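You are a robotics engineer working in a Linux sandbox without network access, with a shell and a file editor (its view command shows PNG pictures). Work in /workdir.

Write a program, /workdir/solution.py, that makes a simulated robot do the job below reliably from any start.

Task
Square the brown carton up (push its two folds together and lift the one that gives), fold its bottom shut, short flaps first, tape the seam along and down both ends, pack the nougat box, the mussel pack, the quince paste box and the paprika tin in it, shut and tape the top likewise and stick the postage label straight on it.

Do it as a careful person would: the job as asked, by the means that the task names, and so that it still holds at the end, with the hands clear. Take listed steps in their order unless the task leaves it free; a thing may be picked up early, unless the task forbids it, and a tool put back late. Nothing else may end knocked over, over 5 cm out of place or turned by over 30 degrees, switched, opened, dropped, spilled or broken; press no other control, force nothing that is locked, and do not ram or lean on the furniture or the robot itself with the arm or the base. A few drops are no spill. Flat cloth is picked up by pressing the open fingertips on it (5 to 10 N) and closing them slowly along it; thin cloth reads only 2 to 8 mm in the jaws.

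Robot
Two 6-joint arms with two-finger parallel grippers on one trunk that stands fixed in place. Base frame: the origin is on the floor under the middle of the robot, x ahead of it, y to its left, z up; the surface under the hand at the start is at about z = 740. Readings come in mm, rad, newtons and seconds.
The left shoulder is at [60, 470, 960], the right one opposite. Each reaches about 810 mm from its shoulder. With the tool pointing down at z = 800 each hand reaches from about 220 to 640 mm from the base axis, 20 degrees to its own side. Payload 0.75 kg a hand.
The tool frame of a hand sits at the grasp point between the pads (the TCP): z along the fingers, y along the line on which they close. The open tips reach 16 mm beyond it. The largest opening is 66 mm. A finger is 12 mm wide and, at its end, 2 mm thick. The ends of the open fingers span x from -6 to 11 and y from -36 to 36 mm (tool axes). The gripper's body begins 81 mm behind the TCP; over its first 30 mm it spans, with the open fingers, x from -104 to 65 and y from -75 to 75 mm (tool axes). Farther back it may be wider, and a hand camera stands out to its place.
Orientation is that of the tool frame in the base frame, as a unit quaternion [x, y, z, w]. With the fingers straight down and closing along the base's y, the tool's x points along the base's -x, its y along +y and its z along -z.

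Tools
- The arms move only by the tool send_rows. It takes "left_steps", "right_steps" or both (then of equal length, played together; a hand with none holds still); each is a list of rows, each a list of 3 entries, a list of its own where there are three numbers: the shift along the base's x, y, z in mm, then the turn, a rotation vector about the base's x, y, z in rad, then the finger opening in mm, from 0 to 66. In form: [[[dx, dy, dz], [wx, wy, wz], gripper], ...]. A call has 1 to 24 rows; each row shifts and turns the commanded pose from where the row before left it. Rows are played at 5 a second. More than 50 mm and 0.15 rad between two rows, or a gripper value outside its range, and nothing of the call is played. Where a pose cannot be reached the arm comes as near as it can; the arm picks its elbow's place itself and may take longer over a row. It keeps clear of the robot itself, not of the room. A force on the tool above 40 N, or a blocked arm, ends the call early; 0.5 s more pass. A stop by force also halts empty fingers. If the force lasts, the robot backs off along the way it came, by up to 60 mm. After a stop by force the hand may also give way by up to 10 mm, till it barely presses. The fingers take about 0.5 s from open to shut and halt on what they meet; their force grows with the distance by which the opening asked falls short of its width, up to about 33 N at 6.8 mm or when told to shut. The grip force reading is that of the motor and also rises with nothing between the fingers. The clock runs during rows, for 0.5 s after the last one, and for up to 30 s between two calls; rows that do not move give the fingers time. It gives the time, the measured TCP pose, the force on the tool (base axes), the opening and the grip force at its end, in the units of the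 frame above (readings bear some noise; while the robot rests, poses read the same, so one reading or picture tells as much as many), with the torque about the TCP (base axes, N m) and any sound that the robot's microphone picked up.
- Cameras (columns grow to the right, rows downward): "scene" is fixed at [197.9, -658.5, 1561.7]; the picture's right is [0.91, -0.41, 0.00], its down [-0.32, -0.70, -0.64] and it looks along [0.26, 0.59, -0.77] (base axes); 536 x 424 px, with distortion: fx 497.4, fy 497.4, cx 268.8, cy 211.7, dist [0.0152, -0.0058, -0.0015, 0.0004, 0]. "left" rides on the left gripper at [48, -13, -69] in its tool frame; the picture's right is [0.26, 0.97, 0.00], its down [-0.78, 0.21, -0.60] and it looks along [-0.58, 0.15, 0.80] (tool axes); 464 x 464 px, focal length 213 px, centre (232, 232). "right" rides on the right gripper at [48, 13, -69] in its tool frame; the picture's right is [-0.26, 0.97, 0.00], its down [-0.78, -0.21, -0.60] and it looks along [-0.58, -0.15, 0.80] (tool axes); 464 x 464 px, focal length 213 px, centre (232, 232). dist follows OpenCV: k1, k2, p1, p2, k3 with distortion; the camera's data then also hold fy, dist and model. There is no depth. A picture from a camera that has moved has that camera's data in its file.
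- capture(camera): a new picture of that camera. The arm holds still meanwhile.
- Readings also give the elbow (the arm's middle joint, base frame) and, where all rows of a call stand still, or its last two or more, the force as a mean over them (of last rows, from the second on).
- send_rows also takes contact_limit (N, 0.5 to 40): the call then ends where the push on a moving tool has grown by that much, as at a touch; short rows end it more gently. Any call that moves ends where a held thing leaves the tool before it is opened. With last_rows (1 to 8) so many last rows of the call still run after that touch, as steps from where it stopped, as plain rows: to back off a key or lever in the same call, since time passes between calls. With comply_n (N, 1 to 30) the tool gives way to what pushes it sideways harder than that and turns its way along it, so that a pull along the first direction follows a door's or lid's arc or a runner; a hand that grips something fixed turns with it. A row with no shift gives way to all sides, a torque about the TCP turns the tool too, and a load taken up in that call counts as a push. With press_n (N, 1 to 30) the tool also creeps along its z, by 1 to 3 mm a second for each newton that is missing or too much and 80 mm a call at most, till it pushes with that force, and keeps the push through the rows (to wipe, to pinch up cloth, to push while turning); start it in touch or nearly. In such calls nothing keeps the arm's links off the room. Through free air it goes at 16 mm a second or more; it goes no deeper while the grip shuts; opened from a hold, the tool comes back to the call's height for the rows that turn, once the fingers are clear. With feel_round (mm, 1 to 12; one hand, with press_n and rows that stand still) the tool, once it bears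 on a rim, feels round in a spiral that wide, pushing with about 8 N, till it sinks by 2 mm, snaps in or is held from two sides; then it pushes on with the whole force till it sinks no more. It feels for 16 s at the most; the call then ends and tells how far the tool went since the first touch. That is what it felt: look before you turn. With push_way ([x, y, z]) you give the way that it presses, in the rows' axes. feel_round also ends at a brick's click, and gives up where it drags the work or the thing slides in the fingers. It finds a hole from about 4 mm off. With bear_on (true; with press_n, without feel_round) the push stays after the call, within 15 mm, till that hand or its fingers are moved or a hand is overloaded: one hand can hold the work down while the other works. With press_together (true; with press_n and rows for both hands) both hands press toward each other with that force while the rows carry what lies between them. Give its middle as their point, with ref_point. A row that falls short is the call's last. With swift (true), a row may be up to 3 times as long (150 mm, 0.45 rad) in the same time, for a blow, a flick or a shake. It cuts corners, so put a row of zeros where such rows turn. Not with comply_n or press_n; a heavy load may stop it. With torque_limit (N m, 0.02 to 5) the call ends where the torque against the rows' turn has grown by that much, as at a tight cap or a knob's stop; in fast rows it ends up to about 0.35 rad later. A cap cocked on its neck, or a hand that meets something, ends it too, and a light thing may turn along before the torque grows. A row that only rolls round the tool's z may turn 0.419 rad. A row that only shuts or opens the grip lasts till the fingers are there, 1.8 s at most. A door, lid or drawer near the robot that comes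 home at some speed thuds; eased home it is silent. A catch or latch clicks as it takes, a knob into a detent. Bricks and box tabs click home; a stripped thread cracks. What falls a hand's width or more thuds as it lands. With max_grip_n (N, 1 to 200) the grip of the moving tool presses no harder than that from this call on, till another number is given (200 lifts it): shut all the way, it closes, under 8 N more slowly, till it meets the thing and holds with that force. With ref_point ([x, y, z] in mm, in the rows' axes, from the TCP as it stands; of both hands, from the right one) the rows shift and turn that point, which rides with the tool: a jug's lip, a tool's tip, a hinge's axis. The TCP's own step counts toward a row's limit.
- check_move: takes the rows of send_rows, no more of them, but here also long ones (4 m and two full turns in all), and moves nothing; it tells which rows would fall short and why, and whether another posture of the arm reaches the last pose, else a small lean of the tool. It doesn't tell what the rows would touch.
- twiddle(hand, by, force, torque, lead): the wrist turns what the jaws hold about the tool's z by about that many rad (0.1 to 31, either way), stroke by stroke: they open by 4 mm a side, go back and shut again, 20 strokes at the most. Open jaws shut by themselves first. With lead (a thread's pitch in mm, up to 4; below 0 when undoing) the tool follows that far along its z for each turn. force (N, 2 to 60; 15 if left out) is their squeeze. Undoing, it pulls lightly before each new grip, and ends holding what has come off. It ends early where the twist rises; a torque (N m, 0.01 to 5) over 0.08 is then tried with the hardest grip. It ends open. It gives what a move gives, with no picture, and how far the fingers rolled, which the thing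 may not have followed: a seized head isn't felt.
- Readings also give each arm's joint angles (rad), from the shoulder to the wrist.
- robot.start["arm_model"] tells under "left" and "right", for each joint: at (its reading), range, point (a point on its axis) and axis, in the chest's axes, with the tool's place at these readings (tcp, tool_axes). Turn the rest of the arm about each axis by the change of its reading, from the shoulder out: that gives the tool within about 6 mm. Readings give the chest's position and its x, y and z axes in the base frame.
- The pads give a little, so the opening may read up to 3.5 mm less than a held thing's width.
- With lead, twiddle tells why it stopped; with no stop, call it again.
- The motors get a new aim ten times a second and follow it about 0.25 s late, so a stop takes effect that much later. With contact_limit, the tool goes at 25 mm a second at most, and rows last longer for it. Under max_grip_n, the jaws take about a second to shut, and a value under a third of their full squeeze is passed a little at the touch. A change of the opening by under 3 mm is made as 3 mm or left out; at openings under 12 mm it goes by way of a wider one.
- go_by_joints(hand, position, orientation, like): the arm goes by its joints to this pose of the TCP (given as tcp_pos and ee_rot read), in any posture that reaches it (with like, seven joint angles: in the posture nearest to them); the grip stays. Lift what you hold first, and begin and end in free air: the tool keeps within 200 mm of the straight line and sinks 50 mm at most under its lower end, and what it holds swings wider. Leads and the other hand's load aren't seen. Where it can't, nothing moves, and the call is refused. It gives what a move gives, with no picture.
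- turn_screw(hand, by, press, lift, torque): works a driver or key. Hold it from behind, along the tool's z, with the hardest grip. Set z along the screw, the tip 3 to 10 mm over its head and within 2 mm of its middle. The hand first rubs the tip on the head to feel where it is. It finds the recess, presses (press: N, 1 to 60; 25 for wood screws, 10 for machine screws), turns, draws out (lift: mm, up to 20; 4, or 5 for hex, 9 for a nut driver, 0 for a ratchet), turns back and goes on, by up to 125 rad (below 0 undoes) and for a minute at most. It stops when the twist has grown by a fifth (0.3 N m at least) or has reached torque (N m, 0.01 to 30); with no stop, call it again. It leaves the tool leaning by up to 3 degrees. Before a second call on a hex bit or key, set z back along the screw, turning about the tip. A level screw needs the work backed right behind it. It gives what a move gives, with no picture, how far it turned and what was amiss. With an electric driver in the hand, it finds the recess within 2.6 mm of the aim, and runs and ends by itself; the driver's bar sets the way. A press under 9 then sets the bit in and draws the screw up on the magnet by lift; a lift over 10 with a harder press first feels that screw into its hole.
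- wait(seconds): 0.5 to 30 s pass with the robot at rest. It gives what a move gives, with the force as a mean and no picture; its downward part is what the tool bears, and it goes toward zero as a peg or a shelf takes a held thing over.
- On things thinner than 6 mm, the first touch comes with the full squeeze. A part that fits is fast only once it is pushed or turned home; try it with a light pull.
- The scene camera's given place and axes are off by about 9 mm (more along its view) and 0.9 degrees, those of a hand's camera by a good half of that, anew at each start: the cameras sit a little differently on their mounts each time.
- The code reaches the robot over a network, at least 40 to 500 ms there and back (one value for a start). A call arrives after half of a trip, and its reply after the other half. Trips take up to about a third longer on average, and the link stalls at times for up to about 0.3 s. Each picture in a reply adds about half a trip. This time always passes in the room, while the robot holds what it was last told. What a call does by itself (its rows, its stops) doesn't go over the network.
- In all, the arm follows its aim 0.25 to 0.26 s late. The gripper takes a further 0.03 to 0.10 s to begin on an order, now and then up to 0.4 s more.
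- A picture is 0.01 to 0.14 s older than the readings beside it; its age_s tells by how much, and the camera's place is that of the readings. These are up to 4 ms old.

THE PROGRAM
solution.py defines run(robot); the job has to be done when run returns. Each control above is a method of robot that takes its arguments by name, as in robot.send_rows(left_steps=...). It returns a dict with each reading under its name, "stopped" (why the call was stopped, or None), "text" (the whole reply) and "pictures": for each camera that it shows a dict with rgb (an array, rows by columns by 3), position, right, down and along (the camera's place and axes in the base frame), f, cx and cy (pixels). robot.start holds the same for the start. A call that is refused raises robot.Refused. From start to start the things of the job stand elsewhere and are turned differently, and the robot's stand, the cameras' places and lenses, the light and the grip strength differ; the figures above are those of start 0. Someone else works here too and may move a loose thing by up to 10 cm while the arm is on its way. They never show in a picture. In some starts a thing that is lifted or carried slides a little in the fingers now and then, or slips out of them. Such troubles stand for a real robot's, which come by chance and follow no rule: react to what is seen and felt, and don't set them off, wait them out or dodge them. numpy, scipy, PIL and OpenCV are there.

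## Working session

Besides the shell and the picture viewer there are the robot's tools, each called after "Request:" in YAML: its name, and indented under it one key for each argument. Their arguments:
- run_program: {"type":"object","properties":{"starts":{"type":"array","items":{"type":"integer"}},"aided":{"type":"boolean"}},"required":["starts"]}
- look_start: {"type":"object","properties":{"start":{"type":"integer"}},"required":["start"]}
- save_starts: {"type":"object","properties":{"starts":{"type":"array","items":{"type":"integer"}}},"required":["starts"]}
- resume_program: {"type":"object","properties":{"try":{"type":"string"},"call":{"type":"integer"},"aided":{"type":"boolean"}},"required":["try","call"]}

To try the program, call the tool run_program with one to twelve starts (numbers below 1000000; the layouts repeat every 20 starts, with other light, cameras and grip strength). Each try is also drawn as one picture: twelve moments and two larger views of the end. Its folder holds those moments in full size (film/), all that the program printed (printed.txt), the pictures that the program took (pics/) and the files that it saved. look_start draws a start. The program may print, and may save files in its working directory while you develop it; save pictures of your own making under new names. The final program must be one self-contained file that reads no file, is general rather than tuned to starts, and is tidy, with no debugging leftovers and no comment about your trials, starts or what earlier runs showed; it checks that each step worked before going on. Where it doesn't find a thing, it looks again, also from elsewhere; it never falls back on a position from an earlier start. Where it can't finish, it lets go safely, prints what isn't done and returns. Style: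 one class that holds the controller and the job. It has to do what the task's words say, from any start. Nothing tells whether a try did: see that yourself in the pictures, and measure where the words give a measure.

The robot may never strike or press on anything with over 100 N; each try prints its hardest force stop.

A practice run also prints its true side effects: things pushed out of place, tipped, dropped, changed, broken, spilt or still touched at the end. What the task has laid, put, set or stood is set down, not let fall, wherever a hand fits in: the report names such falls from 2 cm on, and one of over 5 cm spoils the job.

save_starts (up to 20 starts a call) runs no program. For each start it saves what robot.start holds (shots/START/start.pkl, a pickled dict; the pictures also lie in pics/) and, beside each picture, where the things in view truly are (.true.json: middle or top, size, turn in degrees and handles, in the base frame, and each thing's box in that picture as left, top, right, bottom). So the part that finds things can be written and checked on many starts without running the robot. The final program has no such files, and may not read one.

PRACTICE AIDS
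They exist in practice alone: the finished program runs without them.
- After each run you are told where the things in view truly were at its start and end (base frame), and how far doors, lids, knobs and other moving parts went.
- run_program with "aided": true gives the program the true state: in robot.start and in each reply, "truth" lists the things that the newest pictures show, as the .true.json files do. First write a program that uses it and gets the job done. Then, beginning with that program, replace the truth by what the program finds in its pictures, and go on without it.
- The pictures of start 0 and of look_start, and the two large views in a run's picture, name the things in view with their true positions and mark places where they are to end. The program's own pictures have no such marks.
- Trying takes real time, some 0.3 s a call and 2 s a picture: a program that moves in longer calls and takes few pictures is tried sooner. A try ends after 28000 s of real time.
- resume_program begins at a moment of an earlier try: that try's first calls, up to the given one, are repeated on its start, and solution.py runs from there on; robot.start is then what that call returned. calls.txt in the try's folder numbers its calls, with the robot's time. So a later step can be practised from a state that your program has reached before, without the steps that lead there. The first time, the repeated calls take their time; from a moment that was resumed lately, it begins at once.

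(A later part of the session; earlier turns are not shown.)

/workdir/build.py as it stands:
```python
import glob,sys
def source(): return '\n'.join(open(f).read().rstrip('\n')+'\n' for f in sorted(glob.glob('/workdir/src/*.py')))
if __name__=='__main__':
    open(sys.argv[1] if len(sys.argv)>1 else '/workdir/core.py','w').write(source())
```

```bash
cd /workdir; cat src/20_motion.py; cat dev.py
```

```text
class Packer:
    """The arms' controller, the eyes and the job."""

    def __init__(self, robot):
        self.robot = robot
        self.now = robot.start
        self.rng = np.random.default_rng(0)
        self.offset = {h: np.zeros(6) for h in SIDE}
        self.grip = {h: OPEN for h in SIDE}
        self.load = {h: np.zeros((0, 4)) for h in SIDE}
        self.point = {h: TIP for h in SIDE}
        self.aim, self.slip, self.trim, self.push, self.sent = {}, {}, {}, {}, {}
        for hand in SIDE:
            self.restart(hand)
        self.world = {"table": box((600, 0, TABLE - 50), (2000, 2400, 100)),
                      "stand": box((0, 0, 730), (350, 1400, 200))}
        self.setup()

    # ------------------------------------------------------------------ readings

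    def call(self, name, **arguments):
        reply = getattr(self.robot, name)(**arguments)
        if "t" in reply:
            self.now = reply
        return reply

    def reading(self, hand):
        """The joint angles as read, freed of their noise by the steadier reading of the tool's pose."""
        rough = np.delete(np.array(self.now[hand + "_joint angles"], float), 2)
        fine = inverse(hand, *self.read_pose(hand), rough[4] < 0)
        return fine if np.abs(fine - rough).max() < 0.02 else rough

    def read_pose(self, hand):
        return (np.array(self.now[hand + "_tcp_pos"], float),
                Rotation.from_quat(self.now[hand + "_ee_rot"]).as_matrix())

    def joints(self, hand):
        return self.reading(hand) + self.offset[hand]

    def pose(self, hand):
        """Where the tool is."""
        return forward(hand, self.joints(hand))

    def goal(self, hand):
        """Where the tool was last told to be."""
        return forward(hand, self.aim[hand] + self.offset[hand])

    def force(self, hand):
        return np.array(self.now[hand + "_force"], float)

    def gap(self, hand):
        return self.now[hand + "_finger_gap"]

    def restart(self, hand):
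        """Takes the arm to be told to stay where it is, as it is after a stop."""
        self.aim[hand] = self.reading(hand)
        self.slip[hand], self.trim[hand], self.push[hand] = np.zeros(6), np.zeros(6), np.zeros(3)
        self.sent[hand] = forward(hand, self.aim[hand] - joint_drag(hand, self.aim[hand])[0])

    # ------------------------------------------------------------------ moving

    def command(self, hand, q):
        """Aims at true joint angles q and gives the angles to command for them."""
        aim = q - self.offset[hand]
        step = aim - self.aim[hand]
        sag, friction = joint_drag(hand, aim)
        self.slip[hand] = np.clip(self.slip[hand] + step / 0.001, -1, 1)
        self.trim[hand] = self.trim[hand] * np.exp(-np.abs(step) / 0.25)
        self.aim[hand] = aim
        give = joint_give(hand, q, self.push[hand], self.point[hand]) if self.push[hand].any() else 0
        return aim - sag + self.slip[hand] * friction + self.trim[hand] + give

    def follow(self, paths, grips=None, pushes=None, **options):
        """Plays joint paths (one row each entry) of one or both hands; tells whether they ran out.

        On the way, the force that a hand pushes with changes evenly to the one in pushes, and stays.
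        """
        self.grip.update(grips or {})
        rows = {hand: [] for hand in paths}
        count = max(map(len, paths.values()))
        for i in range(count):
            for hand, force in (pushes or {}).items():
                self.push[hand] = self.push[hand] + (force - self.push[hand]) / (count - i)
            poses = {h: forward(h, self.command(h, path[min(i, len(path) - 1)])) for h, path in paths.items()}
            size = max(max(norm(pos - self.sent[h][0]) / 49, norm(rotvec(rot @ self.sent[h][1].T)) / 0.147)
                       for h, (pos, rot) in poses.items())
            for hand, pose in poses.items():
                for pos, rot in zip(*between(self.sent[hand], pose, int(size) + 1)):
                    shift = np.round(pos - self.sent[hand][0], 1)
                    swing = np.round(rotvec(rot @ self.sent[hand][1].T), 3)
                    self.sent[hand] = self.sent[hand][0] + shift, turn(swing) @ self.sent[hand][1]
                    rows[hand].append([shift.tolist(), swing.tolist(), float(self.grip[hand])])
        for first in range(0, len(rows[hand]), 24):
            reply = self.call("send_rows", **{h + "_steps": r[first:first + 24] for h, r in rows.items()}, **options)
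            short = [h for h in paths if any(key.startswith(h + " hand out of reach") for key in reply)]
            if reply["stopped"] or short:
                for hand in SIDE if reply["stopped"] else paths:
                    self.restart(hand)
                return False
        return True

    def solve(self, hand, pos, rot):
        """The joint path for a row of tool poses, in the wrist's present posture."""
        path = inverse(hand, np.asarray(pos, float), rot, self.aim[hand][4] + self.offset[hand][4] < 0)
        if np.isnan(path).any():
            raise RuntimeError(f"the {hand} hand cannot reach")
        return path

    def line(self, hand, points, rots=None, step=25.0, swing=0.1):
        """The joint path along straight lines through TCP points (with rotations, if it turns)."""
        last = self.goal(hand)
        points = np.reshape(points, (-1, 3))
        rots = np.broadcast_to(last[1] if rots is None else rots, (len(points), 3, 3))
        parts = []
        for pose in zip(points, rots):
            count = max(norm(pose[0] - last[0]) / step, norm(rotvec(pose[1] @ last[1].T)) / swing, 1)
            parts.append(self.solve(hand, *between(last, pose, int(np.ceil(count - 1e-6)))))
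            last = pose
        return np.concatenate(parts)

    def glide(self, hand, points, rots=None, step=25.0, grip=None, push=None, **options):
        grips, pushes = (None if value is None else {hand: value} for value in (grip, push))
        return self.follow({hand: self.line(hand, points, rots, step)}, grips, pushes, **options)

    def press(self, pushes, rows=4):
        """Changes the forces that hands push with where they are."""
        return self.follow({h: [self.aim[h] + self.offset[h]] * rows for h in pushes}, pushes=pushes)

    def shift(self, hand, by, **options):
        return self.glide(hand, self.goal(hand)[0] + by, **options)

    def together(self, poses, count, grips=None, **options):
        """Moves both hands along straight lines in the same count of rows."""
        return self.follow({h: self.solve(h, *between(self.goal(h), pose, count)) for h, pose in poses.items()},
                           grips, **options)

    def set_grip(self, hand, opening, rows=3, **options):
        return self.follow({hand: [self.aim[hand] + self.offset[hand]] * rows}, {hand: opening}, **options)

    def settle(self, *hands, tolerance=2.0):
        """Nudges hands in free air until they stand where they were told to."""
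        for _ in range(3):
            paths = {}
            for hand in hands:
                if norm(self.pose(hand)[0] - self.goal(hand)[0]) > tolerance:
                    error = self.reading(hand) - self.aim[hand]
                    error = np.where(np.abs(error) > vec(1.5, 1.5, 2, 4, 4, 6) / 1000, np.clip(error, -0.04, 0.04), 0)
                    way = np.where(error == 0, self.slip[hand], -np.sign(error))
                    # A joint that must turn back is led short, so that it does not overshoot.
                    short = 0.2 * (way - self.slip[hand]) * joint_drag(hand, self.aim[hand])[1]
                    self.trim[hand], self.slip[hand] = self.trim[hand] - error - short, way
                    paths[hand] = [self.aim[hand] + self.offset[hand]] * 2
            if not paths:
                return
            self.follow(paths)

    # ------------------------------------------------------------------ planning

    def balls(self, hand, q, opening=None):
        """Centres and radii of balls that fill the arm, and how many of them (the first) may touch things."""
        fingers, body = hand_balls(hand, self.grip[hand] if opening is None else opening)
        local = np.vstack([self.load[hand], fingers, body])
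        elbow, wrist, pos, rot = links(hand, q)
        part = np.linspace(0, 0.85, 6)[:, None]
        centres = np.concatenate([pos[..., None, :] + local[:, :3] @ np.swapaxes(rot, -1, -2),
                                  elbow[..., None, :] + part * (wrist - elbow)[..., None, :]], -2)
        return centres, np.r_[local[:, 3], np.full(6, 38.0)], len(local) - len(body)

    def clearance(self, hand, q, opening=None, touch=(), ignore=(), other=None):
        """How far the arm stays from everything at each of the joint vectors q.

        The fingers and what they hold may meet the things named in touch. The other arm is taken
        to stand at the joint angles other, or where it is.
        """
        centres, radii, soft = self.balls(hand, q, opening)
        lowest, highest = centres.reshape(-1, 3).min(0) - 100, centres.reshape(-1, 3).max(0) + 100
        room = np.full(q.shape[:-1], 60.0)
        for name, b in self.world.items():
            span = np.abs(b.rot) @ b.half
            if name.startswith(tuple(ignore)) or (b.centre + span < lowest).any() or (b.centre - span > highest).any():
                continue
            first = soft if name.startswith(tuple(touch)) else 0
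            room = np.minimum(room, (box_distance(b, centres[..., first:, :]) - radii[first:]).min(-1))
        if "arm" not in ignore:
            theirs, their_radii, _ = self.balls(OTHER[hand], self.joints(OTHER[hand]) if other is None else other)
            near = ((theirs > lowest - 40) & (theirs < highest + 40)).all(-1)
            if near.any():
                theirs = theirs[near]
                square = (centres ** 2).sum(-1)[..., None] - 2 * centres @ theirs.T + (theirs ** 2).sum(-1)
                apart = np.sqrt(np.maximum(square, 0)) - radii[:, None] - their_radii[near]
                room = np.minimum(room, apart.min((-1, -2)) - 10)
        return room

    def choose(self, hand, pos, rot, cost=0.0, want=20.0, least=3.0, leap=(), **contact):
        """Picks the best of several strokes, given as poses [option, waypoint].

        Gives a record with the option's index, its joint angles and its score (lower is better),
        or None if the arm can do none of them with the least clearance. From the waypoints in
        leap, the arm will travel to the next by any way.
        """
        pos, rot = np.broadcast_arrays(np.asarray(pos, float)[..., None], rot)
        pos = pos[..., 0]
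        count = len(pos)
        q = np.concatenate([inverse(hand, pos, rot, flipped) for flipped in (False, True)])
        read = q - self.offset[hand]
        slack = np.minimum(read - LOW, HIGH - read).min((-1, -2))
        slack = np.minimum(slack, q[..., 2].min(-1) - ELBOW_BEND - 0.38)
        slack = np.minimum(slack, np.abs(read[..., 4]).min(-1) - 0.15)
        steps = np.abs(np.diff(q, axis=1))
        jump = np.delete(steps, list(leap), 1).max((-1, -2), initial=0)
        score = (np.tile(cost + np.zeros(count), 2) + 10 * np.maximum(0.3 - slack, 0)
                 + 0.3 * (np.abs(q[:, 0] - self.joints(hand)) + steps[:, list(leap)].sum(1)) @ JOINT_COST)
        order = [i for i in np.argsort(score) if slack[i] > 0.05 and jump[i] < 1.2]
        best = None
        for first in range(0, len(order), 24):
            some = np.array(order[first:first + 24])
            if best and score[some[0]] > best.score:
                break
            room = self.clearance(hand, q[some], **contact).min(-1)
            total = np.where(room > least, score[some] + 0.4 * np.maximum(want - room, 0), np.inf)
            k = np.argmin(total)
            if total[k] < (best.score if best else np.inf):
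                index = some[k] % count
                best = Record(index=index, q=q[some[k]], score=total[k], room=room[k], pos=pos[index], rot=rot[index])
        return best

    def route(self, hand, start, end, **contact):
        """Joint waypoints from start to end that keep clear of everything."""
        ends = np.array([start, end])
        end_points = forward(hand, ends)[0]
        end_room = np.minimum(self.clearance(hand, ends, **contact), 20) - 3

        def clear(q):
            away = norm(forward(hand, q)[0][:, None] - end_points) + 60 * norm((q[:, None] - ends)[..., 3:])
            return self.clearance(hand, q, **contact) > np.minimum(end_room + 0.2 * away, 25).min(-1)

        def passable(a, b):
            return clear(np.linspace(a, b, int(np.abs(b - a) @ JOINT_COST / 0.07) + 3)).all()

        if passable(start, end):
            return [end]
        nodes = [start, end]
        for q in ends:
            pos, rot = forward(hand, q)
            ways = [Z, -rot[:, 2], unit(Z - rot[:, 2] + 1e-6), unit(shoulder(hand) + 400 * Z - pos)]
            lifted = pos + np.array([way * far for way in ways for far in (40, 90, 160, 250)])
            nodes += list(inverse(hand, lifted, np.broadcast_to(rot, (len(lifted), 3, 3)), q[4] < 0))
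        nodes = np.array([q for q in nodes if not np.isnan(q).any()])
        for spread in (0.15, 0.3, 0.5):
            a, b = (nodes[self.rng.integers(len(nodes), size=90)] for _ in range(2))
            mixed = a + self.rng.random((90, 1)) * (b - a) + self.rng.normal(0, spread, (90, 6))
            mixed[:, 1] -= self.rng.random(90) * 2 * spread
            extra = np.vstack([nodes[2:], mixed])
            read = extra - self.offset[hand]
            extra = extra[((read > LOW + 0.08) & (read < HIGH - 0.08)).all(-1) & (extra[:, 2] > 0.4)]
            nodes = np.vstack([ends, extra[clear(extra)]])
            length = norm((nodes[:, None] - nodes) * JOINT_COST) + 0.15
            length[0, 1] = length[1, 0] = np.inf
            passed = set()
            for _ in range(150):
                far, before = dijkstra(length + 0.15 * length ** 2, indices=1, return_predecessors=True)
                if np.isinf(far[0]):
                    break
                chain = [0]
                while chain[-1] != 1:
                    chain.append(before[chain[-1]])
                for i, j in zip(chain, chain[1:]):
                    if (i, j) not in passed and not passable(nodes[i], nodes[j]):
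                        length[i, j] = length[j, i] = np.inf
                        break
                    passed.add((i, j))
                else:
                    return list(nodes[chain[1:]])
        raise RuntimeError(f"no clear way for the {hand} arm")

    def by_joints(self, hand, q, depth=0):
        """One straight move in joint space, for where rows would meet the wrist's singularity."""
        before = self.aim[hand], self.slip[hand], self.trim[hand]
        command = self.command(hand, q)
        pos, rot = forward(hand, command)
        try:
            reply = self.call("go_by_joints", hand=hand, position=pos.tolist(), like=np.insert(command, 2, 0).tolist(),
                              orientation=Rotation.from_matrix(rot).as_quat().tolist())
        except self.robot.Refused:
            self.aim[hand], self.slip[hand], self.trim[hand] = before
            middle = (self.aim[hand] + self.offset[hand] + q) / 2
            if abs(middle[4]) < 0.15:
                middle[4] = np.copysign(0.15, middle[4])
            return depth < 3 and self.by_joints(hand, middle, depth + 1) and self.by_joints(hand, q, depth + 1)
        self.sent[hand] = pos, rot
        if reply["stopped"]:
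            for h in SIDE:
                self.restart(h)
        return not reply["stopped"]

    def travel(self, hand, end, grip=None, pace=1.0, **contact):
        """Takes the arm through free air to the joint angles end."""
        if grip is not None:
            contact["opening"] = max(grip, self.grip[hand])
            if grip != self.grip[hand] and self.clearance(hand, self.joints(hand), **contact) < 5:
                contact["opening"] = self.grip[hand]
                self.travel(hand, end, None, pace, **contact)
                self.set_grip(hand, grip)
                return
        grips = None if grip is None else {hand: grip}
        for _ in range(3):
            last, path, fine = self.aim[hand] + self.offset[hand], [], True
            for q in self.route(hand, last, end, **contact):
                wrist = vec(last[4], q[4]) - self.offset[hand][4]
                if wrist[0] * wrist[1] < 0 or np.abs(wrist).min() < 0.14:
                    fine = fine and (not path or self.follow({hand: path}, grips)) and self.by_joints(hand, q)
                    path = []
                else:
                    pos, rot = forward(hand, np.linspace(last, q, 11))
                    rows = max(norm(np.diff(pos, axis=0)).max() * 10 / 45, np.abs(q - last).max() / 0.16,
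                               norm(rotvec(rot[1:] @ np.swapaxes(rot[:-1], 1, 2))).max() * 10 / 0.135)
                    path += list(np.linspace(last, q, int(rows / pace) + 2)[1:])
                last = q
            if fine and self.follow({hand: path + [end]}, grips):
                if np.abs(self.joints(hand) - end).max() < 0.1:
                    return
                self.restart(hand)
        raise RuntimeError(f"the {hand} arm was stopped on its way")

import sys, glob, pickle, time, traceback, os
sys.path.insert(0,'/workdir')
import build
exec(compile(build.source(),'/workdir/core.py','exec'))
open('/workdir/core.py','w').write(build.source())
np.set_printoptions(suppress=True,precision=2,linewidth=200)
DQS={4:{'right':[1.8,.8,-.7,-4.1,-.6,2.3],'left':[.6,.3,-.8,-3.0,1.8,.3]},6:{'right':[.3,-.8,1.2,.3,-2.1,-.6],'left':[.5,.5,-.7,-1.3,.3,-.5]}}
_log=None
def say(*a):
    global _log
    if _log is None: _log=open('log.txt','w')
    print(*a,file=_log,flush=True)
I=lambda v:' '.join('%.0f'%x for x in np.ravel(v))
def carton_truth(truth,old=None):
    T={t['name'].replace('brown carton ',''):t for t in truth}
    ths=[T[n]['now'] if n[0] in 'lr' else 180-T[n]['now'] for n in T if n.endswith(' wall')]
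    if not ths and old is None: return None
    th=ths[0] if ths else old.angle; e=vec(np.cos(np.radians(th)),0,np.sin(np.radians(th))); m=vec(e[2],0,-e[0])
    C={'front':-72.5*e-1.85*Z,'back':72.5*e+1.85*Z,'left':-105*X-1.85*m,'right':105*X+1.85*m}
    P,Q=[],[]
    for n,t in T.items():
        w=n.split()
        if n=='brown carton': P.append(C['front']);Q.append(t['centre'])
        elif n.endswith(' wall'): P.append(C[w[0]]);Q.append(t['centre'])
        elif n.endswith(' flap'): P.append(C[w[0]]+Y*(48.5 if w[0] in('front','back') else 45)*(1 if w[1]=='top' else -1));Q.append(t['pivot'])
    P,Q=np.array(P),np.array(Q,float)
    if len(P)<3: return None
    R=Rotation.align_vectors(Q-Q.mean(0),P-P.mean(0))[0].as_matrix(); c=Q.mean(0)-R@P.mean(0)
    F=np.zeros((2,4)) if old is None else old.flaps.copy(); seen=np.zeros((2,4),bool)
    for n,t in T.items():
        if n.endswith(' flap'): ij=int(n.split()[1]=='top'),'frbl'.index(n[0]); F[ij]=t['now']; seen[ij]=True
    return Record(pos=c,rot=R,angle=th,flaps=F,seen=seen,res=np.abs(P@R.T+c-Q).max())
class Dev(Packer):
    verbose=True
    def __init__(s,robot,start=None):
        s.n=0; s.truth={}; s.last_truth=[]
        Packer.__init__(s,robot); s.take(robot.start)
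        if start in DQS: s.offset={h:np.radians(DQS[start][h]) for h in SIDE}
        st=robot.start
        if st['t']>0:
            for f in sorted(glob.glob('/workdir/runs/*/ck_%.2f.pkl'%st['t']))[::-1]:
                d=pickle.load(open(f,'rb'))
                if 'now' in d and all(np.allclose(d['now'][h+'_tcp_pos'],st[h+'_tcp_pos'],atol=.5) for h in SIDE):
                    d.pop('now'); s.__dict__.update(d); say('loaded',f); break
            else: print('NO CHECKPOINT'); raise SystemExit
    def setup(s): pass
    def sync(s):
        for h in SIDE: s.by_joints(h,s.joints(h))
    def ck(s,name=''):
        s.call('wait',seconds=.5)
        d={k:v for k,v in s.__dict__.items() if k not in('robot',)}
        pickle.dump(d,open('ck_%.2f.pkl'%s.now['t'],'wb')); print('CK',name,s.n); say('CK',name,'call',s.n,'t',s.now['t'])
    def take(s,r):
        if r.get('truth'): s.last_truth=r['truth']
        for t in r.get('truth',[]): s.truth[t['name']]=t
    def call(s,name,**kw):
        try: r=Packer.call(s,name,**kw)
        except s.robot.Refused as e: say('  REFUSED',name,e); raise
        s.n+=1
        if name=='capture': s.take(r)
        if r.get('stopped'): say('  STOPPED',r['stopped'][:110])
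        for k in r:
            if 'heard' in k or 'out of reach' in k: say('  !',k[:30],r[k])
        return r
    def rep(s,*hs,tag=''):
        out=[]
        for h in hs:
            p,R=s.pose(h); pc,Rc=s.goal(h)
            out.append(f"{h[0]} {I(p)} e {I(p-pc)} F {I(s.force(h))}"+(f" gap {s.gap(h)}" if s.grip[h]<66 else ''))
        say(f"[{s.n}]",tag,' | '.join(out))
    def follow(s,paths,*a,**k):
        r=Packer.follow(s,paths,*a,**k)
        if s.verbose: s.rep(*paths)
        return r
    def state(s,*cams,tag=''):
        tr=[]
        for c in cams or ('scene',): s.call('capture',camera=c); tr+=s.last_truth
        k=carton_truth(tr,getattr(s,'k',None))
        if k is None: say('   no carton'); return s.k
        say('   ',tag,'th %.1f'%k.angle,'c',I(k.pos),'u',k.rot[:,0],'a',k.rot[:,1],' | '.join(' '.join('%.0f'%v if ok else '.' for v,ok in zip(*r)) for r in zip(k.flaps,k.seen)))
        s.k=k; s.world.update(carton_boxes(k)); return k
    def true_world(s):
        for n,t in s.truth.items():
            if 'size' in t and 'centre' in t and 'carton' not in n and 'label'!=n[-5:]: s.world[n]=box(t['centre'],t['size'],spin(Z,t['yaw']))
    def world6(s):
        s.true_world()
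        s.world['leaflet']=box((770,-180,873),(193,420,265)); s.world['basin']=box((770,225,800),(220,310,120))
        s.world.pop('red tape gun',0); s.world.update(gun_boxes(vec(459,-477,777),np.eye(3))); s.world['gun board']=box((459,-477,744),(330,150,8))
def why(d,h,q,opening=None,touch=(),ignore=()):
    c,r,soft=d.balls(h,q,opening); out=[]
    for n,b in d.world.items():
        if n.startswith(tuple(ignore)): continue
        f=soft if n.startswith(tuple(touch)) else 0; D=box_distance(b,c[...,f:,:])-r[f:]; j,m=np.unravel_index(D.argmin(),D.shape)
        p,R=forward(h,q[j]); out.append((D.min(),n,j,I((c[j,m+f]-p)@R)))
    return '; '.join('%s %.0f @%d (%s)'%(n,x,j,l) for x,n,j,l in sorted(out)[:2])
_choose=Packer.choose
def choose_dev(s,hand,pos,rot,cost=0.0,want=20.0,least=3.0,leap=(),**c):
    b=_choose(s,hand,pos,rot,cost,want,least,leap,**c)
    if b is None: say('   no option')
    elif b.room<want-3: say('   tight:',why(s,hand,b.q,**c))
    return b
Dev.choose=choose_dev
```

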